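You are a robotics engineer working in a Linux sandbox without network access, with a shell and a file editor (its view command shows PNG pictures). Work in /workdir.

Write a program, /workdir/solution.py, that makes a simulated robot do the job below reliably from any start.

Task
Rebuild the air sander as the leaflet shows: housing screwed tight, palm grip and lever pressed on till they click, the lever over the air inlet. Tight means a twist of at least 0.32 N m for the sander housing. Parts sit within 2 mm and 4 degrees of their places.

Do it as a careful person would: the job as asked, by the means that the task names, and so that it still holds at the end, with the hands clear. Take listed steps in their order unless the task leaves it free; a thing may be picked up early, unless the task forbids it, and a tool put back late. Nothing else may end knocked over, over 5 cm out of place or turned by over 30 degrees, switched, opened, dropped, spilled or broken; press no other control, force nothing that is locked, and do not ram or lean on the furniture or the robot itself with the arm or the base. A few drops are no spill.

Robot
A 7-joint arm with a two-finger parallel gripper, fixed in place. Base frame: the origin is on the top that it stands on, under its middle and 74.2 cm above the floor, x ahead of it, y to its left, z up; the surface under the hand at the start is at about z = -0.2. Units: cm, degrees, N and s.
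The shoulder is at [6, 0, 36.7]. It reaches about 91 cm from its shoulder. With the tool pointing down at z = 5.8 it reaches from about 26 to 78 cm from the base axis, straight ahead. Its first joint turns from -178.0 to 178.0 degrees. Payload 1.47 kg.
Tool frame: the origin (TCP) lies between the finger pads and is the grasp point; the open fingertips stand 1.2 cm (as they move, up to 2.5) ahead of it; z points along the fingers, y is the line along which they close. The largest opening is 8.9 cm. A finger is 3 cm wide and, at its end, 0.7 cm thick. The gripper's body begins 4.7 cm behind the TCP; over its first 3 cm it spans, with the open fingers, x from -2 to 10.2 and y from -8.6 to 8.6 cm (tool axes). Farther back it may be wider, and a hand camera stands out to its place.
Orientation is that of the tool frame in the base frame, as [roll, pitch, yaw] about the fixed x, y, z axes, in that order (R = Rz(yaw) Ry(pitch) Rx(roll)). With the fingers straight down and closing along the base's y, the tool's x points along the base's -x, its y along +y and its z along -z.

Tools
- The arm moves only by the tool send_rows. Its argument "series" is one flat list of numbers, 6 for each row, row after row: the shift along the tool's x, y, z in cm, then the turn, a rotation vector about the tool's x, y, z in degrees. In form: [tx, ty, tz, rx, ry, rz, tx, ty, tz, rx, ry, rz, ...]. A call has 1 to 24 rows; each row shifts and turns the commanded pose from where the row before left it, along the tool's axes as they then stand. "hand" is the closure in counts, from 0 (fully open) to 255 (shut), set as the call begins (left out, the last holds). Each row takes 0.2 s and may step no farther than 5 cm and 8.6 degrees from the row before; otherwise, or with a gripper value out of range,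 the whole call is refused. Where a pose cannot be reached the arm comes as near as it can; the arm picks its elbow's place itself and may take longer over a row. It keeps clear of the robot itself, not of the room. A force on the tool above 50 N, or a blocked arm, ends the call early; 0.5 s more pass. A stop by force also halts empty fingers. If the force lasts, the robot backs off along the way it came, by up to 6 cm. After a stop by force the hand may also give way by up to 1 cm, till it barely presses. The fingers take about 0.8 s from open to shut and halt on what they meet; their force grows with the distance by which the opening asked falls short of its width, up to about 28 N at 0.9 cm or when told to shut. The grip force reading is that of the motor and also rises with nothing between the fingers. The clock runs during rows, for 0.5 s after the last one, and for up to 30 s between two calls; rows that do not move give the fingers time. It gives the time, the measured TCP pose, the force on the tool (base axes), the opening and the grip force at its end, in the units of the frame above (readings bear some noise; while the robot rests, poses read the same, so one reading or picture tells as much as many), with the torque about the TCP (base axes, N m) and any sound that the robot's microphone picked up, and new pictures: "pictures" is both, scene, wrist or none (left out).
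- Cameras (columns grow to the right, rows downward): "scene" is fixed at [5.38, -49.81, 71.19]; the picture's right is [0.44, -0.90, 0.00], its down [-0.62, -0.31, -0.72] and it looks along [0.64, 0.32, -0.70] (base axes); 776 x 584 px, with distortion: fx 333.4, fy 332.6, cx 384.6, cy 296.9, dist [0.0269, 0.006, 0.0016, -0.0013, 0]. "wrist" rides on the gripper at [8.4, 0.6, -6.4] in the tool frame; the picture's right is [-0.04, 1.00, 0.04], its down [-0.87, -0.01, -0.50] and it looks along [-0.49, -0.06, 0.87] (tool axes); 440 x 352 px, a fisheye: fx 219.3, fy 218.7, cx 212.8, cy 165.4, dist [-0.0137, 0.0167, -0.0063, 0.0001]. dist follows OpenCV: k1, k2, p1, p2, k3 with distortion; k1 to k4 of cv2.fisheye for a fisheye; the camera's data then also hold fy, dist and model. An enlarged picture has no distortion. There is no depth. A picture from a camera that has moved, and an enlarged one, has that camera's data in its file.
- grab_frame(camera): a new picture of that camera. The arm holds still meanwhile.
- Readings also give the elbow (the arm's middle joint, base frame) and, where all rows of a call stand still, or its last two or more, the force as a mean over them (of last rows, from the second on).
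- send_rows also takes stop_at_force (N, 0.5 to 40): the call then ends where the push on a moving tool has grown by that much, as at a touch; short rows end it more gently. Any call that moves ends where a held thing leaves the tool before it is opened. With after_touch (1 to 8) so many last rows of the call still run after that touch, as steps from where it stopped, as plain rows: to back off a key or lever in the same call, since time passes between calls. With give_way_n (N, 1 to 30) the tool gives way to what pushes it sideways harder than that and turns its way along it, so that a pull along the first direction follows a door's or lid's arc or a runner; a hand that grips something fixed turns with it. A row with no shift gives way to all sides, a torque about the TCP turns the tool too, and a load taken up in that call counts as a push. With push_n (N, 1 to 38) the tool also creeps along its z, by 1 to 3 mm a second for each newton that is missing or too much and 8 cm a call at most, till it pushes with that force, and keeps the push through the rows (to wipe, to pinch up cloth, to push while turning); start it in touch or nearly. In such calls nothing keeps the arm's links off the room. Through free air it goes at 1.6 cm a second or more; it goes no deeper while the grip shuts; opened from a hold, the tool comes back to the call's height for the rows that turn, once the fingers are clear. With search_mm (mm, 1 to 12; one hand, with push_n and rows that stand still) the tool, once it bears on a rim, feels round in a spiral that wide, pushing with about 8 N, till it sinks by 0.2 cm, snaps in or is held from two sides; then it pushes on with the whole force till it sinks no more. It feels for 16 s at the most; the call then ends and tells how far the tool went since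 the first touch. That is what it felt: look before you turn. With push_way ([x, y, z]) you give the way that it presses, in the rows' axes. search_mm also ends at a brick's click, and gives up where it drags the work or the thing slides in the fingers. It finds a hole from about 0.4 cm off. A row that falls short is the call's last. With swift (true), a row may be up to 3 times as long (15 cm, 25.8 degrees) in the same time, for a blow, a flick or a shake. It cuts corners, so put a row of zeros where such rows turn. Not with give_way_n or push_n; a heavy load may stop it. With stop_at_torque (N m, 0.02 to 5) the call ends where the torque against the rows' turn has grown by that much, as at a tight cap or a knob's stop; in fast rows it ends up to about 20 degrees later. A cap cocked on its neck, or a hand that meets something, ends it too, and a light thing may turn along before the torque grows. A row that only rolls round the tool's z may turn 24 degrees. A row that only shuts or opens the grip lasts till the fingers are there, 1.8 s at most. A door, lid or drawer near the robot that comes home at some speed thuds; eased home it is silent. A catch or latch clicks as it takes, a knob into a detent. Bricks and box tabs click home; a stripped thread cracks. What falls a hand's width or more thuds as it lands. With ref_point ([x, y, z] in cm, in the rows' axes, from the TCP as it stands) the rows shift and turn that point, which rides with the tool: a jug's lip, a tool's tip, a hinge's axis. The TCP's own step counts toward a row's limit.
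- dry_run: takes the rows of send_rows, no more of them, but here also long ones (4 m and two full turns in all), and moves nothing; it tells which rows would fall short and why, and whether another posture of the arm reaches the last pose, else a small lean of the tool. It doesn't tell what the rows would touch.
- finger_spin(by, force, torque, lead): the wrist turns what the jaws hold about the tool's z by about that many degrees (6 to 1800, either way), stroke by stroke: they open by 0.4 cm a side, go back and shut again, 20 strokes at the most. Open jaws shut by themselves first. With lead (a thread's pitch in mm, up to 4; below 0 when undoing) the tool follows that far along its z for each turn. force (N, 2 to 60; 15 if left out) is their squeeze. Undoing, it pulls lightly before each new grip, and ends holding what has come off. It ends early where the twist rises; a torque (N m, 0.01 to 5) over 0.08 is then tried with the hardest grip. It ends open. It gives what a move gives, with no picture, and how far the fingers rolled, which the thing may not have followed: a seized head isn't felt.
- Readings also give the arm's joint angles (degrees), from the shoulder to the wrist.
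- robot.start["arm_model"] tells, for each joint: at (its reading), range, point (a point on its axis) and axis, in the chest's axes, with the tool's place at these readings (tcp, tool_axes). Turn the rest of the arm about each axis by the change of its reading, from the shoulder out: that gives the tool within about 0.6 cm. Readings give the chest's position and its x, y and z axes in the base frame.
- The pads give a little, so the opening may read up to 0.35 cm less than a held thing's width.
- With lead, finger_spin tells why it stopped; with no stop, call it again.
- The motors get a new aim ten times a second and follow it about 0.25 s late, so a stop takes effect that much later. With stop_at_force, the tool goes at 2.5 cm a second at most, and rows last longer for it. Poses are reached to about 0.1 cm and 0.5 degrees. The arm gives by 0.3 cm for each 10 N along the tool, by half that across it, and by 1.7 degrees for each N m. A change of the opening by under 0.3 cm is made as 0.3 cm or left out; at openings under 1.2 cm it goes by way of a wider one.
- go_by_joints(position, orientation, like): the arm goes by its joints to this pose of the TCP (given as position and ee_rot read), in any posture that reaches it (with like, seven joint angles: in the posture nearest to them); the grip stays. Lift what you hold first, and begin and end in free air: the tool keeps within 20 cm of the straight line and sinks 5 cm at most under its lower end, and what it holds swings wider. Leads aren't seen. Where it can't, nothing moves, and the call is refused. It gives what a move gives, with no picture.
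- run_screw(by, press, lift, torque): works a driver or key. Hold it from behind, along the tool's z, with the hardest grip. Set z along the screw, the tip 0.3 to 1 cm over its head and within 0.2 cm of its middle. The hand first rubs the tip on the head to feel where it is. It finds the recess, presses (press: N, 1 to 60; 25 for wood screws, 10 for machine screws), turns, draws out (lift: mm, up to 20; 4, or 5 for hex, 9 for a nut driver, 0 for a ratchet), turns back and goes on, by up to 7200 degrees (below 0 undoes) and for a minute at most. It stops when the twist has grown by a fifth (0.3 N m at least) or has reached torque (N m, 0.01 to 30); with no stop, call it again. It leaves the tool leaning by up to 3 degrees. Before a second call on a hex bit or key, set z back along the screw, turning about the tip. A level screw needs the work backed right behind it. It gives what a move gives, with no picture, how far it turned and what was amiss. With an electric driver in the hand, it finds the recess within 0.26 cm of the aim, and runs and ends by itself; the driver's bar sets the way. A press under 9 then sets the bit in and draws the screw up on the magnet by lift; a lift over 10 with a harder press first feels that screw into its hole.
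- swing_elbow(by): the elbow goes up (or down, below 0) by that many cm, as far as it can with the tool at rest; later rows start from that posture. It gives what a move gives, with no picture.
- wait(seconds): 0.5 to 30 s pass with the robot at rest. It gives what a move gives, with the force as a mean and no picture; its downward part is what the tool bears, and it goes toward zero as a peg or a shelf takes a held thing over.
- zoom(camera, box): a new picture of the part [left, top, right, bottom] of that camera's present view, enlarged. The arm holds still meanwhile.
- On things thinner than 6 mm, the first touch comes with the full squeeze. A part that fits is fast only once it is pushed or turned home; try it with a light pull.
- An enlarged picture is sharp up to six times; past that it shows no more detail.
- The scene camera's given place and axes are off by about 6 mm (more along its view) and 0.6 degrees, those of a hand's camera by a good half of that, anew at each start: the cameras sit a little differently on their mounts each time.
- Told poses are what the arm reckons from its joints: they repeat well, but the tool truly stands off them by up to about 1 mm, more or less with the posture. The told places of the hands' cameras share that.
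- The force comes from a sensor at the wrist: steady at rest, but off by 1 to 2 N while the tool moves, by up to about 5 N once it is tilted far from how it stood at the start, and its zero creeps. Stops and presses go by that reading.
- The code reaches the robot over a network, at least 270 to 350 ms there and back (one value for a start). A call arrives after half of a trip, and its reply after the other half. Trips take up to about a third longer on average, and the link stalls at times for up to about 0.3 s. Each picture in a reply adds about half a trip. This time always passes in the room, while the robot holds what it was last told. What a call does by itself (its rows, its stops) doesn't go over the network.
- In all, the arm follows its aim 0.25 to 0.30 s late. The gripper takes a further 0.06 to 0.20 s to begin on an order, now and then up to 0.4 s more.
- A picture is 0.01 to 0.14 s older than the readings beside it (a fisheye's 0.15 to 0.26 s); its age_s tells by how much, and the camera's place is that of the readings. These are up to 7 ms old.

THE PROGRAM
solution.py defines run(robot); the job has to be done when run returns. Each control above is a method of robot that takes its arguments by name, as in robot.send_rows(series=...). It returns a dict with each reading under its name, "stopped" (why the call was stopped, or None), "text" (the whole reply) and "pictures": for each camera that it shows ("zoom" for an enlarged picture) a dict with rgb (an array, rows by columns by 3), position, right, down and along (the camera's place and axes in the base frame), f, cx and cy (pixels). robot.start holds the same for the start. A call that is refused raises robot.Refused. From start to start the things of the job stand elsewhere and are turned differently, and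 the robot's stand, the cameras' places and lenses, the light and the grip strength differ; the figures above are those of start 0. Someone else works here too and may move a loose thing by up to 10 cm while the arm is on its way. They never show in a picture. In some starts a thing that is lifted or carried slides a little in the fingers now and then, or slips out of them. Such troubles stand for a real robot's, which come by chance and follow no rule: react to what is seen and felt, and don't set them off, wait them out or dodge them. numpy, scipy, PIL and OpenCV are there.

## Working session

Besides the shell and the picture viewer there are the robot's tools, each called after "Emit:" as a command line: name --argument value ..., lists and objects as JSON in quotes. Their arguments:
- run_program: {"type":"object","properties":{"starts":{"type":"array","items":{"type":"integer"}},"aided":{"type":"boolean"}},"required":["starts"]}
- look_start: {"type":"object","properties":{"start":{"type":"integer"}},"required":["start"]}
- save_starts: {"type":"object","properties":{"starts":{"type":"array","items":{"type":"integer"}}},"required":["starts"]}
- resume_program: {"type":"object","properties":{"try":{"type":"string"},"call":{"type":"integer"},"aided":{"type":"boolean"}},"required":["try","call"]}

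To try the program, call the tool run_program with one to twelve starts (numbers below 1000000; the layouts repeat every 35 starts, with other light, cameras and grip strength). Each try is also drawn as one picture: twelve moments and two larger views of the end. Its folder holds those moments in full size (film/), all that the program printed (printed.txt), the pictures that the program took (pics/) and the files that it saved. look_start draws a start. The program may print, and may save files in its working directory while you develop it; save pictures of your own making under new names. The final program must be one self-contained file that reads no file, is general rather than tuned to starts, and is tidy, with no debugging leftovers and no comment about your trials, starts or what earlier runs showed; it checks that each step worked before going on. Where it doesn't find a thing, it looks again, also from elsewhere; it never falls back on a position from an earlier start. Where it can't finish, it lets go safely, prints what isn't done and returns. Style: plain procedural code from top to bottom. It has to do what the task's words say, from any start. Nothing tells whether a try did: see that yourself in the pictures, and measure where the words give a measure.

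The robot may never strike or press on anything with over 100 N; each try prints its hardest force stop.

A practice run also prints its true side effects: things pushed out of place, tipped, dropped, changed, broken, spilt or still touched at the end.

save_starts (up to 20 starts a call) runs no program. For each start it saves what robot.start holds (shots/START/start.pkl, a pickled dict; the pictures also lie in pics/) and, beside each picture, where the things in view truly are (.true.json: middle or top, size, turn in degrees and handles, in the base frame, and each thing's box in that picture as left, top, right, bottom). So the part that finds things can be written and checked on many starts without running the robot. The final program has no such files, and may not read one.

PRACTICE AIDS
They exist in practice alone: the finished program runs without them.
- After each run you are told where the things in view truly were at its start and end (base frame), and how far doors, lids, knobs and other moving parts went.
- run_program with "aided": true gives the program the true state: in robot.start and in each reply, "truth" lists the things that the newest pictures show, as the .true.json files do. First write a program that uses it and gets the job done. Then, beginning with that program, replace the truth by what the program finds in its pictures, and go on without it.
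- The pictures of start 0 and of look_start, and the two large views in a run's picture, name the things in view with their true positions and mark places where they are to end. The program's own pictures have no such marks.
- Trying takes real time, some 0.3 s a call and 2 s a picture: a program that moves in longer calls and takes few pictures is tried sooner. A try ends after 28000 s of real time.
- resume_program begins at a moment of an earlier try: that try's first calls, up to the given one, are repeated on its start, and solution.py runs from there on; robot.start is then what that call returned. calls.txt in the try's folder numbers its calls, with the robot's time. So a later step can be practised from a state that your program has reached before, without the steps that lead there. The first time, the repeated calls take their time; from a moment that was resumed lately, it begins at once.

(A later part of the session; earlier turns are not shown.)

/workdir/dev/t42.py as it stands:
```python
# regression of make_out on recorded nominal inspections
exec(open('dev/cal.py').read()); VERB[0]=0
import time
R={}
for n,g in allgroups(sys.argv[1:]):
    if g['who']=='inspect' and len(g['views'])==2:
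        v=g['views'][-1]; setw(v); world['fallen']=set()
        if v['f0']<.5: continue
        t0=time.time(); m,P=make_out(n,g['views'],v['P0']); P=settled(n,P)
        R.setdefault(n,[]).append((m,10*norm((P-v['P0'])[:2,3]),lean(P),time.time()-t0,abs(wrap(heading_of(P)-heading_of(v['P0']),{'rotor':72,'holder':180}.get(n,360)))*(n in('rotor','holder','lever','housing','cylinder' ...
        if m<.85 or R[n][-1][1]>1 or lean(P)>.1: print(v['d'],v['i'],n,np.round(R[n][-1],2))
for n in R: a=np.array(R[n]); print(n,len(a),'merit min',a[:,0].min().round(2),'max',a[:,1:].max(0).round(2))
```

```bash
cd /workdir && cat src/p4_parts.py
```

```text
# ---------------------------------------------------------------- finding and measuring parts

def sized(pose):
    """A pose that also brings nominal sizes to their true scale."""
    return pose @ np.diag([world["scale"]] * 3 + [1])


def middle_of(name, pose):
    return carried(sized(pose), [0, 0, PARTS[name].height / 2])


def drum(radius, bottom, top, count=12):
    """The corners of an upright cylinder."""
    return np.vstack([circle(radius, height, count=count)[:, :3] for height in (bottom, top)])


def corners(name):
    """Points that span a part's body, then those of the housing's inlet."""
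    length, radius, height = PARTS[name][:3]
    rim = circle(radius, 0, count=12)[:, :3]
    if length:
        rim = np.array([(x, y, 0) for x in np.linspace(-length, length, 6) for y in (-radius, radius)])
    extra = [(5.9, 0, 4.5), (3, -1, 5.5), (3, 1, 3.5)] if name == "housing" else []
    return np.array([*rim, *(rim + [0, 0, height]), *extra])


def lowest(name, pose):
    return carried(sized(pose), corners(name))[:, 2].min()


def grounded(name, pose):
    return above(pose, world["table"] - lowest(name, pose))


def about_middle(name, pose, turn):
    """A part's pose after a turn about its middle, given in the base's axes."""
    return shift(*middle_of(name, pose)) @ turn @ shift(*-middle_of(name, pose)) @ pose


def remember(name, pose):
    """Keeps a part's pose, and blocks that cover it."""
    world["parts"][name], world["blocks"][name] = pose, []
    points = carried(sized(pose), corners(name))
    disc = not PARTS[name].length and abs(pose[2, 2]) > 0.9
    for group, rounded in ((points[:24], disc), (points[24:], False))[:1 + (name == "housing")]:
        middle, size, heading = cv2.minAreaRect(group[:, :2].astype("f"))
        shape = (0, 0, 0.52 * max(size)) if rounded else (size[0] / 2, size[1] / 2, 0)
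        world["blocks"][name].append((*middle, heading, *shape, group[:, 2].max()))
    if name == "holder" and "vane" in world["loose"]:
        world["blocks"]["vanes"] = [block_at(pose, 2 * VANE_PITCH + 0.15, 0.4, 0, 2.1)]


def stances(name):
    """The ways a part may rest: its pose on the ground, and the level, shape and colour of what shows."""
    length, radius, height, colour, face = PARTS[name]
    if name == "housing":
        solids = [drum(radius, 0, 5.75), drum(2.2, 5, 6.5), drum(0.74, 6, 6.9),
                  carried(shift(0, 0, 4.4) @ spin("y", 90), drum(0.865, 2.5, 3.9))]
        rests = [shift(-3.3, 0, radius) @ spin("y", 90) @ spin("z", roll) for roll in (-67, 67)]
        return [(rest, radius, [carried(above(rest, -radius), solid) for solid in solids], colour)
                for rest in (np.eye(4), *rests)]
    ways, turns = [(np.eye(4), height, face, colour)], [(spin("x", 90), radius)]
    if name not in world["fallen"]:
        return ways
    if name == "vane":
        ways, turns = [], turns + [(spin("y", 90), length), (np.eye(4), height / 2)]
    if "bearing" in name:
        colour = "grey"
        ways.append((np.eye(4), height, [(0.5, face[0][0]), (face[0][1], radius)], colour))
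    # On edge, polished steel mirrors the table at both ends.
    shown = [0.75 if colour == "grey" and not length else 1, 1, 1]
    for turn, level in turns:
        rest = turn @ shift(0, 0, -height / 2)
        ways.append((above(rest, level), level, [carried(rest, corners(name) * shown)], colour))
    return ways


def spot(name, views, place, half, lifts=(0,), ruled_out=()):
    """What looks most like a part around a place, or lifted off its level by some heights.

    Gives a score and a rough pose for each of the part's stances, the best first.
    """
    found, in_holder = [], world["blocks"].get("vanes", []) if name == "vane" else []
    for rest, level, shapes, colour in stances(name):
        round_face = all(len(shape) == 2 for shape in shapes)
        headings = [0] if round_face else range(0, 180 if len(shapes) == 1 else 360, 10)
        grid = table_grid(place, half, 0.125 if round_face or abs(np.hstack(shapes)).max() < 2 else 0.25)
        allowed = (norm((grid - world["foot"])[..., :2], axis=-1) > 3) == (height_of(place) < 3)
        for point in [*ruled_out, *in_holder]:
            allowed &= norm(grid[..., :2] - point[:2], axis=-1) > 0.9
        ground = name in world["fallen"] and distance_to_blocks(on_table(grid), [name, "stand"]) < 0.5
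        score, pose = likeliest(best_match(views, grid + [0, 0, (level + lift) * world["scale"]],
                                           colour, shapes, headings, allowed, ground) for lift in lifts)
        found.append((score, sized(pose) @ above(rest, -level) @ inv(sized(np.eye(4)))))
    return sorted(found, key=lambda pair: -pair[0])


def take_stock(views):
    """Notes where the loose parts show clearly, in some views with their middles and half widths."""
    for name in world["loose"] - world["fallen"]:
        score, pose = likeliest(spot(name, [view], on_table(point), half)[0] for view, point, half in views)
        if score > (0.7 if name in world["parts"] else 0.55):
            remember(name, pose)


def silhouette(name, camera):
    """The outline of a part that shows its side to a place in its own frame."""
    radius, height = PARTS[name][1:3]
    points = drum(radius - 0.01, 0.01, height - 0.01, 48)
    if name == "lever":
        profile = [(-3.48, 0), (-3.48, 0.6), (-3.19, 0.97), (-0.2, 0.97), (3.5, 0.2), (3.5, 0)]
        points = np.array([(x, y, z) for x, z in profile for y in (-radius, radius)])
    across = Rotation.align_vectors([[0, 0, 1]], [camera])[0].apply(points - camera)
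    rim = points[ConvexHull(across[:, :2] / across[:, 2:]).vertices]
    return [line(a, b, ANY, int(1 + 24 * norm(a - b) / np.ptp(points)))
            for a, b in zip(rim, np.roll(rim, -1, 0))]


def underside(name):
    """The edges that show of a part that lies upside down."""
    if name == "lever":
        return (strip([(-3.48, 0), (-0.2, 0), (3.5, 0)], 0.725, ANY)
                + strip([(SOCKET - 0.485, 0), (SOCKET + 0.485, 0)], 0.365, ANY))
    rings = {"lower plate": [(2.316, 0.06), (1.24, 0)], "palm grip": [(2.7, 0.06), (0.78, 0.74)],
             "upper plate": [(2.31, 0.1), (2.14, 0.12), (0.54, 0.44)]}
    return [circle(*ring) for ring in rings[name]]


def outline(name, camera):
    """The edges of a part that show from a place in its own frame."""
    length, radius, height, colour, face = PARTS[name]
    front, back = direction(camera) + np.array([[-60, 60], [95, 265]])
    steep = norm(camera[:2]) < 0.25 * camera[2]
    far_side, near_count = ((0, 360), 0) if steep else (back, 24)
    if abs(camera[2]) < 0.62 * norm(camera) and name != "housing":
        edges = silhouette(name, camera)
    elif camera[2] < 0:
        edges = underside(name)
    elif "bearing" in name:
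        seal = np.array(BLUE if colour == "blue" else RED)
        edges = [circle(face[0][1] - 0.005, height, seal), circle(0.69, height, -seal)]
    elif name == "lower plate":
        edges = [circle(0.53, 1.165), circle(2.316, 1.42, GREY)]
    elif name == "upper plate":
        edges = [circle(2.31, 1.07, WARM, far_side), circle(0.54, 0.7, count=32),
                 circle(1.125, 1.12, ANY, front, 16), circle(2.315, -0.12, ANY, front, near_count)]
    elif name == "cylinder":
        edges = [circle(2.057, 1.826, GREY), circle(1.722, 1.826, np.negative(GREY))]
        edges[1][:, 0] += 0.12
    elif name == "palm grip":
        edges = [circle(0.797, height, count=32), circle(2.7, 0.04, DARK, front, near_count),
                 circle(*((2.72, 0.49) if steep else (2.61, 0.97)), DARK, far_side, 32)]
    elif name == "rotor":
        edges = [circle(0.502, 1.81, count=30), circle(radius, 0, DARK, front, near_count)]
        for slot in range(0, 360, 72):
            rim = carried(spin("z", slot) @ shift(0, 0, 1.8),
                          [(1.5, 0.18, 0), (0.67, 0.18, 0), (0.67, -0.18, 0), (1.5, -0.18, 0)])
            edges += [line(a, b, SLOT, count) for a, b, count in zip(rim, rim[1:], (8, 3, 8))]
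            edges.append(circle(1.522, height, ANY, (slot + 14, slot + 58), 6))
    elif name == "housing":
        edges = [circle(0.739, 6.87), circle(radius, -0.06, WARM, front, near_count),
                 circle(radius, 5.73, WARM, far_side)]
        edges += strip([(2.85, 4.4), (3.8, 4.4)], 0.865, WARM)[::2]
        edges += strip([(4.7, 4.4), (5.8, 4.4)], 0.4, WARM)[::2]
    elif name == "lever":
        edges = strip([(-3.19, 0.945), (-0.2, 0.92), (3.49, 0.13)], 0.725, GREY)
        edges += [line((x, -y, 0.895), (x, y, 0.895), LIGHT, 12) for x, y in ((-0.234, 0.7), (-0.18, -0.7))]
    else:
        edges = strip([(-length, height), (0, height), (length, height)], radius,
                      WARM if name == "holder" else ANY)
    return np.vstack(edges)


def measure(name, views, guess, spread, turns=(0,), spans=(14, 9, 5, 3, 2)):
    """Fits a part's edges to some views. Gives the share of them that was found, and its pose.

    The told places of later views may be a little off against the first.
    """
    def posed(x, view):
        return sized(inv(eye(view)) @ shift(*x[6:] * (view is not views[0]), 0) @ first @ moved(x))

    fits = []
    for turn in turns:
        first = guess @ spin("z", turn)
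        outlines = [outline(name, carried(inv(first), eye(view)[:3, 3])) for view in views]
        x, found = fit_edges(views, outlines, posed, np.zeros(8), spans, np.r_[spread, 0.05, 0.05])
        fits.append((found.mean() - min(0.1, 0.01 * norm(x[3:5])) - (norm(x[:3]) > 3), first @ moved(x)))
    _fit(views, name, guess, likeliest(fits))  #D
    return likeliest(fits)


def part_view(name, pose):
    length, radius, height = PARTS[name][:3]
    return close_view(middle_of(name, pose), 1.1 * max(length, radius, 0.7 * height) + 1)


def measure_vane(views, guess):
    """Fits a loose vane to its colour in some views. Gives how well it matches, and its pose."""
    middle, grid = middle_of("vane", guess), table_grid(0, 2, 0.04)
    seen = np.array([sample(view, grid + middle, colours(view)["brown"]) for view in views])

    def away(x):
        pose = shift(*-middle) @ about_middle("vane", guess, moved(x))
        level = spin("z", direction(pose[:3, 0 if lean(pose) < 45 else 2]))
        solid = carried(inv(level) @ sized(pose), corners("vane"))
        return np.array([outside([solid], level, grid, eye(view)[:3, 3] - middle) for view in views])

    x = least_squares(lambda x: np.r_[np.ravel(np.clip(0.5 - 10 * away(x), 0, 1) - seen), x[3:5] / 2],
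                      np.zeros(6), x_scale=[0.1, 0.1, 0.1, 5, 5, 5], max_nfev=20).x
    inside, near = away(x) < 0, away(x) < 0.4
    overlap = seen[inside].sum() / np.maximum(seen, inside)[near].sum()
    return overlap ** 1.5, about_middle("vane", guess, moved(x))


def doubt(name, view, pose):
    """What speaks against a part's pose: nothing bears it, or an end plate shows its other face."""
    points, upright = [*carried(sized(pose), corners(name)), middle_of(name, pose)], lean(pose) < 90
    gap = min(lowest(name, pose) - world["table"], distance_to_blocks(np.array(points), [name]).min())
    wrong_face = False
    if "plate" in name and abs(pose[2, 2]) > 0.7:
        pocket = find_edges(view, circle(1.15, PARTS[name].height * upright), sized(inv(eye(view)) @ pose), 9)
        wrong_face = (pocket[2].mean() > 0.5) != (upright == (name == "upper plate"))
    return 0.3 * max(0, abs(gap) - 0.5) + 0.5 * wrong_face


def make_out(name, views, rough):
    """The pose of a part that close views show near a rough pose, and how much speaks for it."""
    place = np.r_[middle_of(name, rough)[:2], lowest(name, rough)]
    lifts, flips, tilts = [0], [np.eye(4)], [np.eye(4)]
    spread, spans = (0.3, 0.3, 0.08, 1, 1, 30), (14, 9, 5, 3, 2)
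    if name in world["fallen"]:
        lifts = np.arange(0, 2.6, 0.5) if height_of(place) < 3 else np.arange(-2, 5, 0.5)
        tilts += [spin(axis, angle) for axis in "xy" for angle in (-20, 20)]
        spread, spans = (0.3, 0.3, 0.4, 15, 15, 30), (24, 18, *spans)
        if name in ONE_WAY_UP:
            flips.append(above(spin("x", 180), PARTS[name].height * world["scale"]))
    turns = {"rotor": range(0, 72, 12), "cylinder": range(0, 360, 45), "lever": (0, 180)}.get(name, (0,))
    fits = []
    for score, guess in spot(name, views, place, 3 + max(PARTS[name][:3]), lifts):
        if name == "housing" and lean(guess) > 45:
            tries = [(0.25 + 0.7 * score, guess)]
        elif name == "vane":
            tries = [measure_vane(views, guess)]
        else:
            tries = []
            for tilt in tilts:
                tries += [measure(name, views, about_middle(name, guess, tilt) @ flip, spread, turns, spans)
                          for flip in flips]
                if likeliest(tries)[0] > 0.7:
                    break
        fits += [(found + 0.3 * score - doubt(name, views[0], pose), pose) for found, pose in tries]
        found, pose = likeliest(tries); log("fit", name, score, found, lean(pose), height_of([0, 0, lowest(name, pose)]), _err(name, pose))  #D
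    return likeliest(fits)


def settled(name, pose):
    """A pose that is nearly level and nearly on the table, made quite so."""
    axis = abs(pose[2, :3]).argmax()
    slope = np.degrees(np.cross(pose[:3, axis], [0, 0, np.sign(pose[2, axis])]))
    if not PARTS[name].length and axis < 2:
        slope = np.degrees(np.cross([0, 0, pose[2, 2]], pose[:3, 2]))
    level = about_middle(name, pose, moved(np.r_[0, 0, 0, slope]))
    gap = lowest(name, level) - world["table"]
    return grounded(name, level) if norm(slope) < 15 and gap < 0.3 - 0.015 * norm(slope) else pose


def inspect(name, rough):
    """Looks at what seems to be a loose part from above and from one side, or two. Its pose, or None."""
    place = middle_of(name, rough)
    sight = (arm["pose"] @ arm["camera"])[:3, 3] - place
    if norm(sight - [0, 0, LOOK_DISTANCE]) > 5 and not look_down_on(place, LOOK_DISTANCE):
        return None
    world["steep view"], fits = part_view(name, rough), []
    for apart in (10, 20):
        slanted = [part_view(name, rough)] if look_down_on(place, LOOK_DISTANCE, apart) else []
        _rough([world["steep view"], *slanted], name, rough)  #D
        fits.append(make_out(name, [world["steep view"], *slanted], rough))
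        if not 0.3 < fits[-1][0] < (1 if name in world["fallen"] else 0.85):
            break
    merit, pose = likeliest(fits)
    if merit < 0.72 or name == "vane" and on_work(name, pose):
        return None
    remember(name, settled(name, pose))
    return world["parts"][name]


def places_to_search(name):
    """Points to look at and from how far: where a part was last, then all over the table."""
    last = on_table(middle_of(name, world["parts"].get(name, on_shaft(0))))
    points = world["floor"][2::22, 2::22][hull_of(world["bare"])[2::22, 2::22]]
    points = sorted(points[abs(reach(points) - 52) < 36], key=lambda point: norm(point - last))
    places = [(last, LOOK_DISTANCE)] + [(point, SURVEY_DISTANCE) for point in [last, *points]]
    if name in world["fallen"] and norm(last - world["foot"]) < 5:
        places.insert(0, (np.r_[world["foot"][:2], world["blocks"]["work"][0][-1]], LOOK_DISTANCE))
    return places


def likenesses(name):
    """Rough poses of what looks like a part; in a second round, fainter ones and all its stances count."""
    places = places_to_search(name)
    if name in world["fallen"] and name in world["blocks"]:
        yield world["parts"][name]
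    for least in (0.5, 0.25):
        ruled_out = []
        for point, distance in places:
            log("EV s") if distance > LOOK_DISTANCE else 0  #D
            if not look_down_on(point, distance):
                continue
            view = close_view(point, 0.46 * distance)
            take_stock([(view, point, 0.47 * distance)])
            for _ in range(5):
                score, pose = spot(name, [view], point, 0.47 * distance, ruled_out=ruled_out)[0]
                log("spot", name, score, middle_of(name, pose), lean(pose))  #D
                if score < (least if distance > LOOK_DISTANCE else 0.25):
                    break
                ruled_out.append(middle_of(name, pose))
                yield pose
        world["fallen"].add(name)


def locate(name):
    """Finds a part and measures it. Its pose, or None."""
    for rough in likenesses(name):
        pose = inspect(name, rough)
        if pose is not None:
            return pose
    return None


def key_point(name, pose):
    """The point of a part's underside that has to find its seat."""
    return carried(sized(pose), [SOCKET * (name == "lever"), 0, 0])


def on_work(name, pose):
    """Whether a part has entered its seat."""
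    key = key_point(name, pose)
    aside = norm((key - world["foot"])[:2])
    entered = height_of(key) < SEATS[name].entered and lean(pose) < 30
    return entered and aside < (1.7 if name == "vane" else 0.4)
```

```bash
cd /workdir && cat src/p5_handle.py
```

```text
# ---------------------------------------------------------------- picking up and putting down

def width_of(name):
    return 2 * PARTS[name].radius * world["scale"]


def opening_for(width, spare=1.2):
    return min(width + spare, WIDEST)


def holding(width):
    return abs(arm["width"] - width) < max(0.2, 0.25 * width)


def dropped(name):
    """Whether the fingers have lost their part. It is then looked for from under the hand on."""
    if arm["width"] < 0.1 and arm["load"]:
        log("EV lost")  #D
        world["parts"][name] = shift(*on_table(arm["pose"][:3, 3]))
        world["fallen"].add(name)
        arm["load"] = []
    return not arm["load"]


def floor_for(name, pose):
    """How low the fingertips may come beside a part."""
    heights = carried(sized(pose), corners(name))[:, 2]
    return max(heights.min(), world["table"]) + min(0.15, 0.25 * np.ptp(heights) - 0.06)


def grasp_at(point, heading, tilt, roll, width, floor):
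    """The tool pose with the low end of the pads at a point, or as near as a floor allows."""
    tip = fingertip(width)
    pose = shift(*point) @ pointing_down(heading, tilt, roll) @ shift(np.clip(tilt / 20, -1, 1), 0, 0.5 - tip)
    ends = [(x, y * (width / 2 + 1.3), tip) for x in (-1.5, 1.5) for y in (-1, 1)]
    return above(pose, max(0, floor - carried(pose, ends)[:, 2].min()))


def best_of(poses, costs, opening, skip):
    """The index of the tool pose with the least cost and room to spare, or None. It varies after misses."""
    gaps = room_at(poses, opening, skip)
    costs = costs + np.random.default_rng(arm["misses"]).uniform(0, 20 * arm["misses"], len(costs))
    costs = np.where(gaps > 0.15, costs - 60 * np.minimum(gaps, 1.2), np.inf)
    return None if np.isinf(costs.min()) else costs.argmin()


def look_again(name, pose):
    """The pose of a part from where the hand hovers, or None if it is no longer there."""
    if name in world["fallen"] and lean(pose) > 0.01:
        return pose
    view = part_view(name, pose)
    if lean(pose) > 45 or name == "holder":
        shown = covered(view, carried(sized(pose), corners(name)[:24]))
        share = colours(view)[PARTS[name].colour][shown].sum() / max(shown.sum(), 1)
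        log("again", name, share)  #D
        return pose if share > 0.6 else None
    found, now = likeliest(measure(name, [view], pose @ shift(0, aside, 0), (0.2, 0.2, 0.003, 0.05, 0.05, 5),
                                   (0, 10, -10), (12, 7, 4, 2)) for aside in (0, 0.2, -0.2))
    log("again", name, found, (now - pose)[:3, 3], lean(now))  #D
    if found < 0.55 or norm((now - pose)[:3, 3]) > 0.5:
        return None
    return shift(*(now - pose)[:2, 3], 0) @ pose


def let_go(room=1.2):
    send(np.zeros((4, 6)), hand=counts(arm["width"] + room))
    arm["load"] = []


def lift_to(height):
    """Raises the TCP to a height. If what it holds sticks, it lets go of that and gives False."""
    rise(np.clip(height - arm["aim"][2, 3], 0, 1.2), 0.4)
    came = arm["force"][2] > -10 and rise(height - arm["aim"][2, 3], 0.5, stop_at_force=10)
    stuck = not came and arm["width"] > 0.1
    if stuck:
        log("EV stuck")  #D
        let_go()
    if not came:
        rise(height - arm["aim"][2, 3])
    return not stuck


def pick_up(name, pose, grasp, opening):
    """Grips a part and lifts it. Gives its pose in the tool's frame, or None."""
    arm["misses"] += 1
    set_opening(opening)
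    if not travel(above(grasp, HOVER)):
        log("EV noway")  #D
        return None
    now = look_again(name, pose)
    if now is None:
        log("EV gone")  #D
        return None
    way = (now - pose + grasp - arm["pose"])[:3, 3]
    slide(way * [1, 1, 0.2])
    if not rise(0.8 * way[2], 0.4, stop_at_force=4):
        rise(0.15)
    reached = arm["pose"][2, 3] - grasp[2, 3] < 1.3
    if reached:
        send(np.zeros((4, 6)), hand=255)
    if not reached or arm["width"] < 0.1:
        log("EV nogrip")  #D
        world["fallen"].add(name)
        rise(grasp[2, 3] + HOVER - arm["aim"][2, 3])
        return None
    held = inv(arm["pose"]) @ now
    arm["load"] = [np.c_[carried(sized(held), corners(name)), np.full(len(corners(name)), 0.3)]]
    world["blocks"].pop(name, None)
    lift_to(grasp[2, 3] + HOVER)
    if dropped(name):
        return None
    arm["misses"] = 0
    return held


def free_places(name, stance):
    """Poses on the table for a part that rests as in stance, the handiest first."""
    middle, stance = middle_of(name, stance) * [1, 1, 0], grounded(name, stance)
    inland = ndimage.distance_transform_edt(hull_of(lumps(world["bare"])[0])) * ROOM_CELL > 10
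    spots = world["floor"][::3, ::3][(inland & (abs(reach(world["floor"]) - 46) < 22))[::3, ::3]]
    turns = np.repeat([np.arange(-180, 180, 22.5)], len(spots), 0).ravel()
    poses = np.tile([spin("z", turn) @ shift(*-middle) @ stance for turn in turns[:16]], (len(spots), 1, 1))
    poses[:, :2, 3] += np.repeat(spots[:, :2], 16, 0)
    points = (sized(poses) @ np.c_[corners(name), np.ones(len(corners(name)))].T)[:, :3].swapaxes(1, 2)
    cost = 0.2 * norm(points.mean(1) - middle, axis=1) + 0.005 * abs(turns)
    cost += (abs(reach(points) - 46) - 19).clip(0).max(1)
    gaps = distance_to_things(points * [1, 1, 0], [name]).min(1)
    cost += (3.5 - gaps).clip(0)
    cost += (14 - distance_to_things(points.mean(1) + [0, 0, 15], [name])).clip(0)
    cost[gaps < 1] = np.inf
    return poses[np.argsort(cost)[:320]]


def set_down(name, held, places, later=()):
    """Puts the held part at the first of some places with room for that, and for a later grasp."""
    opening, tools = opening_for(arm["width"]), places @ inv(held)
    tools = above(tools, max(0, 0.01 - hand_height(tools[0], opening)))
    gaps = room_at(tools, opening)
    for grasps in later:
        gaps = np.minimum(gaps, np.max([room_at(places @ grasp, opening) for grasp in grasps], 0))
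    for tool in tools[np.argsort(-np.minimum(gaps, 1.5), kind="stable")[:4]]:
        if dropped(name) or travel(above(tool, HOVER)):
            break
    if not dropped(name):
        way = lowest(name, arm["pose"] @ held) - world["table"] + 0.25
        rise(-min(way, hand_height(arm["pose"], opening) + 0.1), 0.25, stop_at_force=3)
    if not dropped(name):
        remember(name, grounded(name, arm["pose"] @ held))
        let_go()
    slide(HOVER * (np.array([0, 0, 0.5]) - arm["aim"][:3, 2]), 1.5)


def pinches(name, pose):
    """Where a part can be pinched as it lies: a point, the width, the hand's headings and an extra depth."""
    length, radius, height = PARTS[name][:3]
    middle, axis = [0, 0, height / 2], pose[:3, 2]
    across = pose[:3, 1] if length else np.cross(axis, [0, 0, 1])
    ways = [([SOCKET * (name == "lever"), 0, height / 2], 2 * radius, across, 0),
            (middle, 2 * length, pose[:3, 0], 0), (middle, height, axis, 0)]
    if name == "housing":
        # End to end, the fingertips stay short of the stud.
        ways = [([0, 0, 2.1], 2 * radius, across, 0.6), ([0, 0, 3.25], 6.5, axis, -1.7)]
    return [(carried(sized(pose), point), width * world["scale"],
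             direction(closing) + np.arange(90, 450, 180 if norm(closing) > 0.1 else 15), depth)
            for point, width, closing, depth in ways if 0 < width < 7.5 and abs(closing[2]) < 0.72]


def loose_grasps(name, pose):
    """Kinds of grasp for moving a part as it lies, the surest first.

    Each has an opening, the blocks that the fingers may come down on, tool poses and their costs.
    """
    heights, floor = carried(sized(pose), corners(name))[:, 2], floor_for(name, pose)
    for level in (heights.min() + 0.3, min(heights.max() - 0.3, heights.min() + 1)):
        low = [other for other, group in world["blocks"].items() if all(block[-1] < level for block in group)]
        for (point, width, headings, depth), spare in product(pinches(name, pose), (2.6, 1.2, 0.5)):
            opening, rolls = opening_for(width, spare), (0, 15, -15, 30, -30) if depth > 0 else [0]
            skews = [0] + [skew for skew in (15, -15, 30, -30) if len(headings) == 2
                           and width + 0.05 * abs(skew) < (opening - 0.3) * np.cos(np.radians(skew))]
            ways = np.array([(heading + skew, tilt, roll, abs(tilt) + 2 * abs(skew) + 2 * abs(roll))
                             for heading, skew, tilt, roll in product(headings, skews, TILTS, rolls)])
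            grasps = [grasp_at(point, *way[:3], width, floor) for way in ways] @ shift(0, 0, depth)
            yield opening, [name, *low], grasps, ways[:, 3] + 0.05 * abs(wrap(ways[:, 0] - bearing(point)))


def move_part(name, pose, places, later=()):
    """Lifts a part as it lies and puts it down elsewhere. False if there is no way to grip it."""
    for opening, skip, grasps, costs in loose_grasps(name, pose):
        costs += 70 * (room_at(above(places[0], 0.1) @ inv(pose) @ grasps, opening, [name]) < 0.15)
        best = best_of(grasps, costs, opening, skip)
        if best is not None:
            log("move", name, "cost", costs[best], "opening", opening)  #D
            held = pick_up(name, pose, grasps[best], opening)
            if held is not None:
                set_down(name, held, places, later)
            return True
    log("EV nograsp")  #D
    return False


def tipping_grasps(name, pose):
    """Slanted grasps for tipping a part onto its underside, and its pose after each.

    One that is upside down is turned just so far that it falls the right way.
    """
    point, width, headings, _ = pinches(name, pose)[0]
    back, tilts = {"housing": (0.3, (50, -35)), "vane": (0.75, (64,))}.get(name, (0, (64,)))
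    grasps, ends = [], []
    for heading in headings[::1 + len(headings) // 12]:
        ahead = spin("z", heading)
        angle = np.degrees(np.arctan2(-pose[:3, 2] @ ahead[:3, 0], pose[2, 2]))
        angle %= 360 if name in (*ONE_WAY_UP, "housing") else 180
        for tilt in tilts if angle < 200 else ():
            grasps.append(grasp_at(point - carried(ahead, [back, 0, 0.5]), heading + 180 * (tilt < 0), tilt, 0,
                                   width, floor_for(name, pose)))
            ends.append(about_middle(name, pose, ahead @ spin("y", min(angle, 120)) @ inv(ahead)))
    return np.array(grasps), ends, opening_for(width, 1.8)


def tip_up(name, pose):
    """Turns a part the right way up, or first lays it where the hand has room for that."""
    grasps, ends, opening = tipping_grasps(name, pose)
    best = best_of(grasps, 50 * (grasps[:, 2, 0] < 0), opening, [name])
    if best is None:
        return move_part(name, pose, free_places(name, pose), [inv(pose) @ grasps])
    log("EV tip")  #D
    held = pick_up(name, pose, grasps[best], opening)
    if held is not None:
        later = [inv(on_shaft(0)) @ working_grasps(name, on_shaft(0))[:2]] if name == "housing" else []
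        set_down(name, held, free_places(name, ends[best]), later)
    return True


def working_grasps(name, pose):
    """The upright grasps with which a part can be put in its place."""
    turns = {"lever": (0, 180), "vane": (0,), "housing": (180, 0, 155, -155, 25, -25)}
    height = SEATS[name].hold * world["scale"] + fingertip(width_of(name))
    return np.array([shift(*key_point(name, pose) + [0, 0, height]) @ pointing_down(heading_of(pose) + turn)
                     @ shift(-1.05 * (name == "vane"), 0, 0) for turn in turns.get(name, range(0, 360, 15))])


def plan_transfer(name, poses, homes):
    """The best part pose, grasp and home among the given ones, or None if none is in reach."""
    width, skip = opening_for(width_of(name)), [name]
    if name == "vane":
        poses, skip = [*poses, *(poses @ spin("z", 180))], [name, "holder", "vanes"]
    wanted = bearing(world["foot"]) + 90 * (name == "housing")
    options = [(pose, grasp) for pose in poses for grasp in working_grasps(name, pose)]
    ends = [min(homes, key=lambda home: abs(wrap(heading_of(home @ inv(pose) @ grasp) - wanted)))
            for pose, grasp in options]
    tools = [end @ inv(levelled(pose)) @ grasp for end, (pose, grasp) in zip(ends, options)]
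    grasps = np.array(options)[:, 1]
    costs = 0.2 * abs(wrap(heading_of(grasps) - bearing(grasps[:, :3, 3])))
    costs += 100 * (name == "housing") * abs(np.sin(np.radians(heading_of(grasps) - heading_of(poses[0]))))
    costs[room_at(tools, width, WORK) < 0.15] = np.inf
    best = best_of(grasps, costs, width, skip)
    return None if best is None else (*options[best], ends[best], tools[best])


def levelled(pose):
    return shift(*pose[:3, 3]) @ spin("z", heading_of(pose))
```

```bash
cd /workdir && cat src/p6_job.py src/dev.py src/x_slip.py
```

```text
# ---------------------------------------------------------------- putting parts on the work

def sink_to(point, height, step, force):
    """Lowers the tool till a point of its frame is at a nominal height, or till it touches."""
    way = (height - height_of(carried(arm["pose"], point))) * world["scale"]
    rise(way, step, stop_at_force=force)
    return height_of(carried(arm["pose"], point))


def line_up(point, target):
    """Brings a point of the tool's frame down to a target, taking out the arm's lag on the way."""
    for height, gain in ((0.9, 1), (0.45, 0.7), (0, 0.7)):
        miss = target + [0, 0, height] - carried(arm["pose"], point)
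        if not slide(miss * [gain, gain, 1], 0.5, stop_at_force=5):
            break
    log("lined up", 10 * (target - carried(arm["pose"], point)))  #D


def check_hold(name, held):
    """Measures how the part sits between the fingers. None if it does not sit fit to be put in."""
    pose = levelled(arm["pose"] @ shift(0, -key_point(name, held)[1], 0) @ held)
    if PARTS[name].length:
        pose = pose @ spin("z", -wrap(heading_of(pose) - heading_of(arm["pose"]), 180))
    if name in ("vane", "housing"):  # they go in deep enough for a slide not to matter
        return inv(arm["pose"]) @ pose
    found, now = measure(name, [part_view(name, pose)], pose, (0.1, 0.1, 0.05, 0.5, 0.5, 10))
    log("in hand", name, found, "d", np.round(10 * (inv(arm["pose"]) @ (now - pose))[:3, 3], 1), "axis",  #D
        np.degrees((inv(arm["pose"]) @ now)[:2, 2]).round(1), _err(name, now))  #D
    return inv(arm["pose"]) @ now if found > 0.42 and lean(now) < 4 else None


def insert(name, held, home):
    """Lowers the held part onto the work and feels around if it catches. True if it went in."""
    seat, key = SEATS[name], key_point(name, held)
    target = np.r_[key_point(name, home)[:2], on_shaft(seat.meets + 0.3)[2, 3]]
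    for aside in FEELING:
        line_up(key, target + arm["aim"][:3, :2] @ aside)
        height = sink_to(key, seat.entered - 0.25, 0.2, 4)
        if height > seat.entered and name != "vane" and holding(width_of(name)):
            send(np.zeros((2, 6)), push_n=8, search_mm=4)
            log("EV feel", round(height, 2))  #D
            height = height_of(carried(arm["pose"], key))
        if height < seat.entered:
            height = sink_to(key, seat.home - 0.1, 0.25, 7 if "bearing" in name else 3)
        log("insert", name, height, aside)  #D
        if height < seat.entered or not holding(width_of(name)):
            return holding(width_of(name))
        if not lift_to(target[2] + key[2] + 1.3):
            return True
    return False


def bring(name, poses, homes):
    """Takes a part from one of its poses to one of its homes, and lets go there.

    True if it went in, False if not, and None if there is no upright grasp for it.
    """
    plan = plan_transfer(name, poses, homes)
    if plan is None:
        return None
    pose, grasp, home, tool = plan
    held = pick_up(name, pose, grasp, opening_for(width_of(name)))
    if held is None:
        return False
    hover = above(tool, (max(SEATS[name].meets, SHAFT_TOP) - SEATS[name].home) * world["scale"] + 2)
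    arrived = travel(hover)
    sits = check_hold(name, held) if arrived and holding(width_of(name)) else None
    done = sits is not None and insert(name, sits, home)
    world["fallen"].add(name)
    if done:
        if name == "vane":
            slide(0.12 * home[:3, 0], 0.06)  # to the root of its slot
        let_go(0.6 if name == "vane" else 1.0)
        world["parts"][name] = home
    if arrived:
        lift_to(hover[2, 3])
    if not dropped(name):
        log("EV aside")  #D
        set_down(name, held, free_places(name, levelled(pose)))
    return done


def advance(name, homes):
    """Finds a part and puts it on the work, or first makes it handy.

    True if it is in, False if not yet, and None if nothing more can be done.
    """
    pose = locate(name)
    if pose is None:
        return None
    if on_work(name, pose):
        log("EV onwork")  #D
        return True
    done = bring(name, [pose], homes) if lean(pose) < 3 and height_of(pose[:3, 3]) < 0.3 else None
    if done is not None:
        return done
    shifted = tip_up(name, pose) if lean(pose) > 45 else move_part(name, pose, free_places(name, pose))
    return False if shifted else None


def put_on(name, homes):
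    for _ in range(12):
        done = advance(name, homes)
        if done is not False:
            break
    world["loose"].discard(name)
    world["blocks"].pop(name, None)
    return bool(done)


def clicked():
    return "snap" in arm["heard"] or "click" in arm["heard"]


def press(name, force, heading=None):
    """Pushes a part with the fingertips till it clicks, or bears that force at home.

    Gives by how much its top then stands proud.
    """
    seat = SEATS[name]
    top, tip = seat.home + PARTS[name].height, [0, 0, fingertip(seat.astride)]
    start = on_shaft(max(top + 0.6, SHAFT_TOP + 0.9))
    heading = bearing(world["foot"]) if heading is None else heading
    if not travel(above(start, tip[2] + 1.3) @ pointing_down(heading), WORK):
        return np.inf
    set_opening(seat.astride)
    line_up(tip, start[:3, 3])
    unloaded = arm["aim"]
    proud = sink_to(tip, top - 0.6, 0.25, 3) - top
    for _ in range(32):
        log("press", name, proud, arm["force"])  #D
        if clicked() or proud < -0.4 or arm["force"][2] > (force if proud < 0.12 else FIRM_PUSH):
            break
        slide([*0.015 * arm["force"][:2], -0.3], 0.15)
        proud = height_of(carried(arm["pose"], tip)) - top
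    slide([*(unloaded - arm["aim"])[:2, 3], (arm["pose"] - arm["aim"])[2, 3] + 0.2], 0.5)
    rise(unloaded[2, 3] + 1.5 - arm["aim"][2, 3], 1)
    return proud


def fit_part(name, homes, force, heading=None):
    """Puts a part on the work and makes sure by touch that it is home."""
    arm["heard"] = ""
    for _ in range(3):
        if not put_on(name, homes):
            return False
        proud = press(name, force, heading)
        if proud > 0.2:
            proud = press(name, FIRM_PUSH, heading)
        log("RESULT", name, proud, arm["heard"])  #D
        if proud > -0.4:
            return proud < 0.2
    return False


def fit_disc(name, force, headings=range(0, 360, 10)):
    """Puts a round part of the motor on the shaft."""
    done = fit_part(name, [on_shaft(SEATS[name].home, heading) for heading in headings], force)
    block_work(2.4, SEATS[name].home + PARTS[name].height)
    return done


def redness(view, pose, point):
    """How red a view is around a nominal point of a part."""
    return tones(sample(view, carried(sized(pose), table_grid(point, 0.1, 0.05))))[0].mean()


def rotor_slots():
    """The directions of the rotor's empty slots, seen from above; None if it cannot be made out.

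    A vane that lies across a slot does not fill it.
    """
    rotor, slots = on_shaft(SEATS["rotor"].home), np.arange(0, 360, 72)
    if not look_down_on(middle_of("rotor", rotor), 18):
        return None
    view = part_view("rotor", rotor)
    found, rotor = measure("rotor", [view], rotor, (0.05, 0.05, 0.003, 0.05, 0.05, 20), range(0, 72, 6),
                           (7, 4, 3, 2))
    red = np.array([[redness(view, rotor @ spin("z", slot), [1.12, aside, 1.79]) > 0.25
                     for aside in (0, -0.38, 0.38)] for slot in slots])
    log("slots", found, heading_of(rotor), 10 * (rotor - on_shaft(5.28))[:3, 3], red.astype(int).tolist())  #D
    return heading_of(rotor) + slots[~red[:, 0] | red[:, 1:].any(1)] if found > 0.45 else None


def standing_vanes(holder):
    """The poses of the vanes in the holder. From above, each is a stripe redder than the wood beside it."""
    poses = []
    for along in np.arange(-2, 3) * VANE_PITCH:
        patch = carried(sized(holder), table_grid([along, 0, 2.08], 0.7, 0.05)[10:19])
        red, _, light = tones(sample(world["steep view"], patch).mean(0))
        tone = red + 0.3 * light
        if (tone[8:-8] - np.maximum(tone[:-16], tone[16:])).max() > 0.07:
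            poses.append(shift(*carried(sized(holder), [along, 0, 0.29])) @ spin("z", heading_of(holder) + 90))
    log("vanes", len(poses))  #D
    return poses


def fit_vanes():
    """Fills the rotor's five slots. A vane that has left the holder comes first."""
    world["loose"].discard("vane")
    for _ in range(30):
        slots = rotor_slots()
        if slots is None or not len(slots):
            world["blocks"].pop("vanes", None)
            return slots is not None
        homes = [on_shaft(SEATS["vane"].home, slot + 180) @ shift(-1.16 * world["scale"], 0, 0)
                 for slot in slots]
        holder = locate("holder")
        poses = [] if holder is None else standing_vanes(holder)
        world["blocks"]["vanes"] = [block_at(pose, 0.4, 0.15, 0, 2.1) for pose in poses]
        if len(poses) < len(slots) and advance("vane", homes) is not None:
            continue
        if not poses:
            return False
        if bring("vane", poses, homes) is None:
            world.setdefault("holder's place", holder)
            ends = [[inv(holder) @ working_grasps("vane", pose @ spin("z", turn))[0] for turn in (0, 180)]
                    for pose in (poses[0], poses[-1])]
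            if not move_part("holder", holder, free_places("holder", holder), ends):
                return False
    return False


def return_holder():
    """Puts the holder back if it had to be moved into reach."""
    place = world.get("holder's place")
    for _ in range(0 if place is None else 3):
        pose = locate("holder")
        if pose is None:
            return False
        askew = wrap(heading_of(pose) - heading_of(place), 180)
        if norm((pose - place)[:3, 3]) < 2.5 and abs(askew) < 15:
            return True
        move_part("holder", pose, np.array([shift(*place[:3, 3]) @ spin("z", heading_of(pose) - askew)]))
    return place is None


def turn_housing(height):
    """Grips the housing, turns it by up to half a turn and lets go. Gives the greatest twist felt."""
    hover = above(working_grasps("housing", on_shaft(height, bearing(world["foot"]) - 90))[0], 2.8)
    if not swing(hover, postures([hover])[0]):
        return None
    if not slide((above(hover, -2.8) - arm["pose"])[:3, 3], 0.5, stop_at_force=8):
        return None
    idle = arm["twist"]
    send(np.zeros((3, 6)), hand=255)
    tightening = send([[0, 0, 0, 0, 0, 7.5]] * 24, push_n=4, stop_at_torque=0.15)["stopped"]
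    twist = arm["twist"] - idle
    for _ in range(18):
        if not (tightening or twist > 0.12) or twist > AMPLY_TIGHT:
            break
        send([[0, 0, 0, 0, 0, 2], np.zeros(6)])
        twist = max(twist, arm["twist"] - idle)
    turned = (heading_of(hover) - heading_of(arm["pose"]) + 20) % 360 - 20
    log("stroke", turned, twist, tightening)  #D
    let_go()
    rise(2.8)
    send([[0, 0, 0, 0, 0, -turned / 12]] * 12)
    return twist


def find_inlet():
    """Notes the direction of the fitted housing's inlet. False if it cannot be made out."""
    housing = on_shaft(SEATS["housing"].home)
    for apart in (0, 8):
        look_down_on(middle_of("housing", housing), 26, apart)
        view = part_view("housing", housing)
        ring = carried(sized(housing), circle(3.4, 4.8, count=360)[None, :, :3])
        rough = ndimage.gaussian_filter1d(tones(sample(view, ring))[0][0], 9, mode="wrap").argmax()
        found, pose = measure("housing", [view], housing, (0.05, 0.05, 0.01, 0.1, 0.1, 5), [rough], (6, 4, 2))
        log("inlet", found, rough, heading_of(pose), _err("housing", pose))  #D
        if found > 0.35:
            world["inlet"] = heading_of(pose)
            block_work(2.75, SEATS["lever"].home)
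            world["blocks"]["work"].append(block_at(sized(pose) @ shift(4.3, 0, 0), 1.6, 0.9, 0, 8.8))
            return True
    return False


def screw_housing():
    """Puts the housing over the motor and turns it till it is tight and down."""
    if not put_on("housing", [on_shaft(SEATS["housing"].home, turn) for turn in range(0, 360, 2)]):
        return False
    block_work(6, 11.5)
    for stroke in range(14):
        twist = turn_housing(max(3.85 - 0.075 * stroke, SEATS["housing"].home))
        if twist is None or twist > TIGHT:
            break
    rise(5)
    proud = press("housing", TOUCH)
    log("RESULT housing", proud, twist)  #D
    return twist is not None and twist > TIGHT and abs(proud) < 0.2 and find_inlet()


def fit_palm_grip():
    homes = [on_shaft(SEATS["palm grip"].home, heading) for heading in range(0, 360, 10)]
    return fit_part("palm grip", homes, FIRM_PUSH) and clicked()


def fit_lever():
    """Presses the lever on with its thin end over the inlet."""
    home = on_shaft(SEATS["lever"].home, world["inlet"]) @ shift(-SOCKET * world["scale"], 0, 0)
    outward = bearing(world["foot"])
    return fit_part("lever", [home], FIRM_PUSH, outward + wrap(world["inlet"] - outward, 180)) and clicked()


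# ---------------------------------------------------------------- the job

def get_ready(robot):
    """Finds and measures the fixture, the parts and what stands around them."""
    start = robot.start
    arm.update(robot=robot, model=start["arm_model"], chest=start["chest position"], heard="", load=[],
               misses=0)
    arm["shoulder"] = np.add(arm["chest"], arm["model"]["point"][0])
    note(start)
    arm["lens"] = as_view(start["pictures"]["wrist"])
    arm.update(aim=arm["pose"], camera=inv(arm["pose"]) @ arm["lens"]["told"])
    stand = [(0, 4, 0, 14.3, 17.3, 0, 10), (*arm["shoulder"][:2], 0, 0, 0, 6.5, 43)]
    world.clear()
    world.update(mount=np.eye(4), table=0.0, scale=1.05, blocks={"stand": stand}, parts={},
                 loose=set(PARTS), fallen={"vane"})
    rise(max(0, 42 - arm["aim"][2, 3]), 4)
    slide(carried(spin("z", bearing(arm["aim"][:3, 3])), [max(0, 42 - reach(arm["aim"][:3, 3])), 0, 0]), 4)
    world["foot"] = find_fixture(start["pictures"]["scene"])
    if world["foot"] is None:
        return False
    wide, close = survey(world["foot"])
    block_work(4, 10)
    map_room(wide)
    if not measure_fixture(world["foot"]) or not touch_shaft():
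        return False
    block_work(2.4, SEATS["large bearing"].home)
    block_plate(close[-1][0])
    take_stock(close)
    map_room(wide)
    return True


def run(robot):
    steps = [
        ("large bearing", lambda: fit_disc("large bearing", 28)),
        ("lower end plate", lambda: fit_disc("lower plate", TOUCH)),
        ("rotor", lambda: fit_disc("rotor", TOUCH, bearing(world["foot"]) + np.arange(36, 360, 72))),
        ("cylinder", lambda: fit_disc("cylinder", TOUCH)),
        ("vanes", fit_vanes),
        ("upper end plate", lambda: fit_disc("upper plate", TOUCH)),
        ("small bearing", lambda: fit_disc("small bearing", 28)),
        ("housing", screw_housing),
        ("palm grip", fit_palm_grip),
        ("lever", fit_lever),
    ]
    arm["tag"] = "finding"  #D
    if not get_ready(robot):
        print("Nothing is done: the fixture could not be found and measured.")
        return
    for number, (name, step) in enumerate(steps):
        log("=====", name); arm["tag"] = name  #D
        if not step():
            print("Not done:", ", ".join(name for name, _ in steps[number:]))
            break
    else:
        print("The sander is rebuilt.")
    log("===== end"); arm["tag"] = "end"  #D
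    if not return_holder():
        print("Not done: putting the vane holder back")
    look_down_on(world["foot"], SURVEY_DISTANCE)
    _final()  #D




# ---- dev harness
import pickle as _pk, time as _tm, traceback as _tb
_L=[]; _N=[0]
np.set_printoptions(suppress=True,linewidth=200,precision=3)
def _f(a):
    if isinstance(a,(float,np.floating)): return f'{a:.3f}'
    return str(a)
def log(*a):
    with open('log.txt','a') as f: print(*[_f(x) for x in a],file=f)
_SK=('time_s','position','ee_rot','ft_force','torque','width','finger_force','joint angles','elbow','chest position','chest axes','mean force',"joints allow a turn about the tool's z of")
class _Spy:
    def __init__(s,r): s.r=r; s.start=r.start; s.Refused=r.Refused
    def __getattr__(s,n):
        def call(**k):
            _N[0]+=1
            try: r=getattr(s.r,n)(**k)
            except s.r.Refused as e: log(f'#{_N[0]} REFUSED',n,k,e); raise
            if r.get('pictures'):
                for c,p in r['pictures'].items():
                    p['i']=len(_L); p=dict(p); p['jpg']=cv2.imencode('.png',p.pop('rgb'))[1]
                    p.update(truth=r.get('truth'),pose=arm.get('pose'),width=arm.get('width'),tag=arm.get('tag',''),call=_N[0],mount=world.get('mount'),scale=world.get('scale'),table=world.get('table'),foot=world.get('foot')); _L.append(p); arm['truth']=r.get('truth')
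                log(f'#{_N[0]} pic {len(_L)-1}',n,arm.get('tag',''))
            elif 'position' in r:
                ex=' | '.join(l for l in r['text'].split('\n') if l.split(':')[0] not in _SK).replace("stops so far: 1, the hardest at 50 N","").replace("the force on the tool changed by as much as was asked; the commanded pose now lies on the row's line, as far along as the tool got",'TOUCH')
                log(f"#{_N[0]} {r['time_s']}",n[:4],r['position'],'F',r['ft_force'],'Tz',r['torque'][2],'w',r['width'],np.round(r['joint angles']).astype(int) if n[0]=='g' else {a:b for a,b in k.items() if a not in('series','seconds')} or '',ex)
            return r
        return call
_TN={'lower plate':'lower end plate','upper plate':'upper end plate','rotor':'slotted rotor','cylinder':'motor cylinder','vane':'rotor vane','holder':'vane holder','housing':'sander housing','lever':'throttle lever'}
def _fit(views,name,guess,best):
    import sys
    for v in views: _L[v['i']].setdefault('fits',[]).append((name,sys._getframe(2).f_code.co_name,guess,*best))
def _rough(views,name,rough):
    _L[views[-1]['i']]['rough']=(name,rough,[v['i'] for v in views],{k:__import__('copy').deepcopy(world[k]) for k in('blocks','fallen','parts')})
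def _err(name,pose):
    T=[t for t in arm.get('truth') or [] if t['name']==_TN.get(name,name)]
    if not T: return ''
    m=middle_of(name,pose); t=min(T,key=lambda t:norm(m-t['centre']))
    if name=='housing': m=carried(sized(pose),[1.62,0,3.78])
    return f"TRUE err {np.round(10*(m-t['centre']),1)} yaw {wrap(heading_of(pose)-t['yaw'],{'rotor':72,'vane':180,'holder':180}.get(name,360)):.0f} tilt {t['tilt']}"
def _final():
    arm['tag']='final'; close_view(on_shaft(8)[:3,3],9)
_run=run
def run(robot):
    try: _run(_Spy(robot))
    except BaseException: log(_tb.format_exc()); raise
    finally:
        log('cpu',_tm.process_time()); _pk.dump((_L,{k:v for k,v in world.items() if k!='room'},{k:v for k,v in arm.items() if k in('model','chest','shoulder','camera','white')}),open('log.pkl','wb'))
# ---- practice only: lets parts go at random moments, to exercise the recovery
_travel=travel; _R={}; _cnt={}
_PROB={'vane':.45,'holder':.15,'housing':.15}
def travel(goal,skip=()):
    import sys
    fr=sys._getframe(1); name=fr.f_locals.get('name')
    if not arm['load'] or name is None: return _travel(goal,skip)
    rng=_R.setdefault('r',np.random.default_rng(int(abs(world['foot'][0]*1e4))))
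    if _cnt.get(name,0)>=(3 if name=='vane' else 1) or rng.random()>_PROB.get(name,.3): return _travel(goal,skip)
    _cnt[name]=_cnt.get(name,0)+1; u=rng.random(); a=arm['aim']; d=(goal-a)[:3,3]; op=counts(arm['width']+1.2)
    if u<.25: send(np.zeros((4,6)),hand=op); mode='start'
    elif u<.45:
        if not _travel(goal,skip): return False
        send(np.zeros((4,6)),hand=op); mode='end'
    else:
        mid=shift(*(-d*[1,1,0]*rng.uniform(.3,.8)))@goal
        if not _travel(mid,skip): return False
        slide(d*[1,1,0]/max(norm(d[:2]),.1)*4,1.0,hand=op); mode='mid'
    send(np.zeros((4,6)),hand=255); log('EV DROP-'+mode)
    return False
```

```bash
cd /workdir && cp -r src /tmp/src_ctx6 && ls && ls dev && cat dev/sum.py && cat lg.sh && (timeout 500 python3 dev/t42.py 032 | tail -20)
```

```text
build.py
dev
ed.py
last.sh
lg.sh
pics
runs
sheet.py
shots
solution.py
src
start0
v
base0.py
cal.py
cal11.npy
cal46.npy
fall.py
layouts.py
off.py
refs.py
res.py
scales.npy
show.py
stat.py
sum.py
t1.py
t10.py
t11.py
t12.py
t13.py
t14.py
t15.py
t16.py
t17.py
t2.py
t20.py
t21.py
t22.py
t23.py
t24.py
t25.py
t26.py
t27.py
t28.py
t29.py
t3.py
t30.py
t31.py
t32.py
t33.py
t34.py
t35.py
t36.py
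t37.py
t38.py
t39.py
t4.py
t40.py
t41.py
t42.py
t43.py
t44.py
t45.py
t46.py
t47.py
t48.py
t5.py
t6.py
t7.py
t8.py
t9.py
vis0.py
x_common.py
import sys,glob,re
# one block per try of a run: compact event list
for d in sorted(glob.glob(f'/workdir/runs/{sys.argv[1]}_*')):
    s=int(d.split('start')[1]); out=[]; ins=0
    try: lines=open(d+'/log.txt').read().splitlines()
    except OSError: continue
    for i,l in enumerate(lines):
        w=l.split()
        if l.startswith('====='): out.append('|'+''.join(x[0] for x in w[1:]).upper())
        elif l.startswith('insert'):
            if l.endswith('(0, 0)'): out.append('i')
            else: out[-1]+='+'
        elif l.startswith('move '): out.append('mv'+w[w.index('cost')+1].split('.')[0])
        elif l.startswith('RESULT'): m=re.search(r'(-?\d+\.\d+|inf)(.*)',l); out.append(f'={float(m[1]):.2f}'+m[2].replace(':','').rstrip())
        elif 'left the tool' in l: out.append('SLIP'+w[0])
        elif 'REFUSED' in l: out.append('REF'+w[0])
        elif 'passed its limit' in l: out.append('F50'+w[0])
        elif 'heard' in l and 'snap' not in l: out.append('heard'+l.split('heard')[1][:12]+w[0])
        elif l.startswith('EV '): out.append(l[3:])
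        elif l.startswith('Traceback'): out.append('CRASH '+[x for x in lines[i:] if x.strip()][-2])
    p=open(d+'/printed.txt').read().strip().split(',')[0]
    print(s,f'L{s%35}',p,' '.join(out).replace('|FTF ','').replace(' |','|'))
#!/bin/bash
# lg.sh start [grep pattern]
d=$(ls -d runs/*_start$1 | tail -1); echo $d
if [ -n "$2" ]; then grep -E "$2" $d/log.txt | cut -c1-${W:-170}; else grep -vE '^#|^travel|^vane |^press|^spot' $d/log.txt | cut -c1-${W:-170}; fi
032_start222 44 rotor [ 0.34  2.78  0.    0.15 19.04]
032_start222 49 rotor [ 0.34  2.99  0.    0.15 31.84]
032_start222 54 rotor [ 0.3   1.23  0.    0.15 33.64]
032_start222 59 rotor [ 0.35  3.74  0.    0.15 20.98]
032_start222 83 rotor [ 0.31  2.53  0.    0.14 31.25]
032_start222 87 rotor [ 0.27  3.31  0.    0.14 15.13]
032_start222 91 rotor [ 0.35  0.06  0.    0.15 24.51]
large bearing 13 merit min 1.24 max [0.1  0.   0.05 0.  ]
lower plate 14 merit min 1.15 max [0.16 0.   0.04 0.  ]
rotor 26 merit min 0.27 max [ 3.74  0.    0.15 33.64]
cylinder 13 merit min 1.19 max [ 0.37  0.    0.13 14.63]
holder 89 merit min 1.06 max [0.93 0.   0.26 0.15]
upper plate 9 merit min 1.12 max [0.18 0.   0.05 0.  ]
small bearing 10 merit min 1.09 max [0.04 0.   0.05 0.  ]
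housing 9 merit min 1.12 max [0.42 0.   1.01 0.05]
palm grip 14 merit min 1.11 max [0.16 0.   0.05 0.  ]
lever 33 merit min 1.0 max [0.98 0.   0.16 0.05]
```

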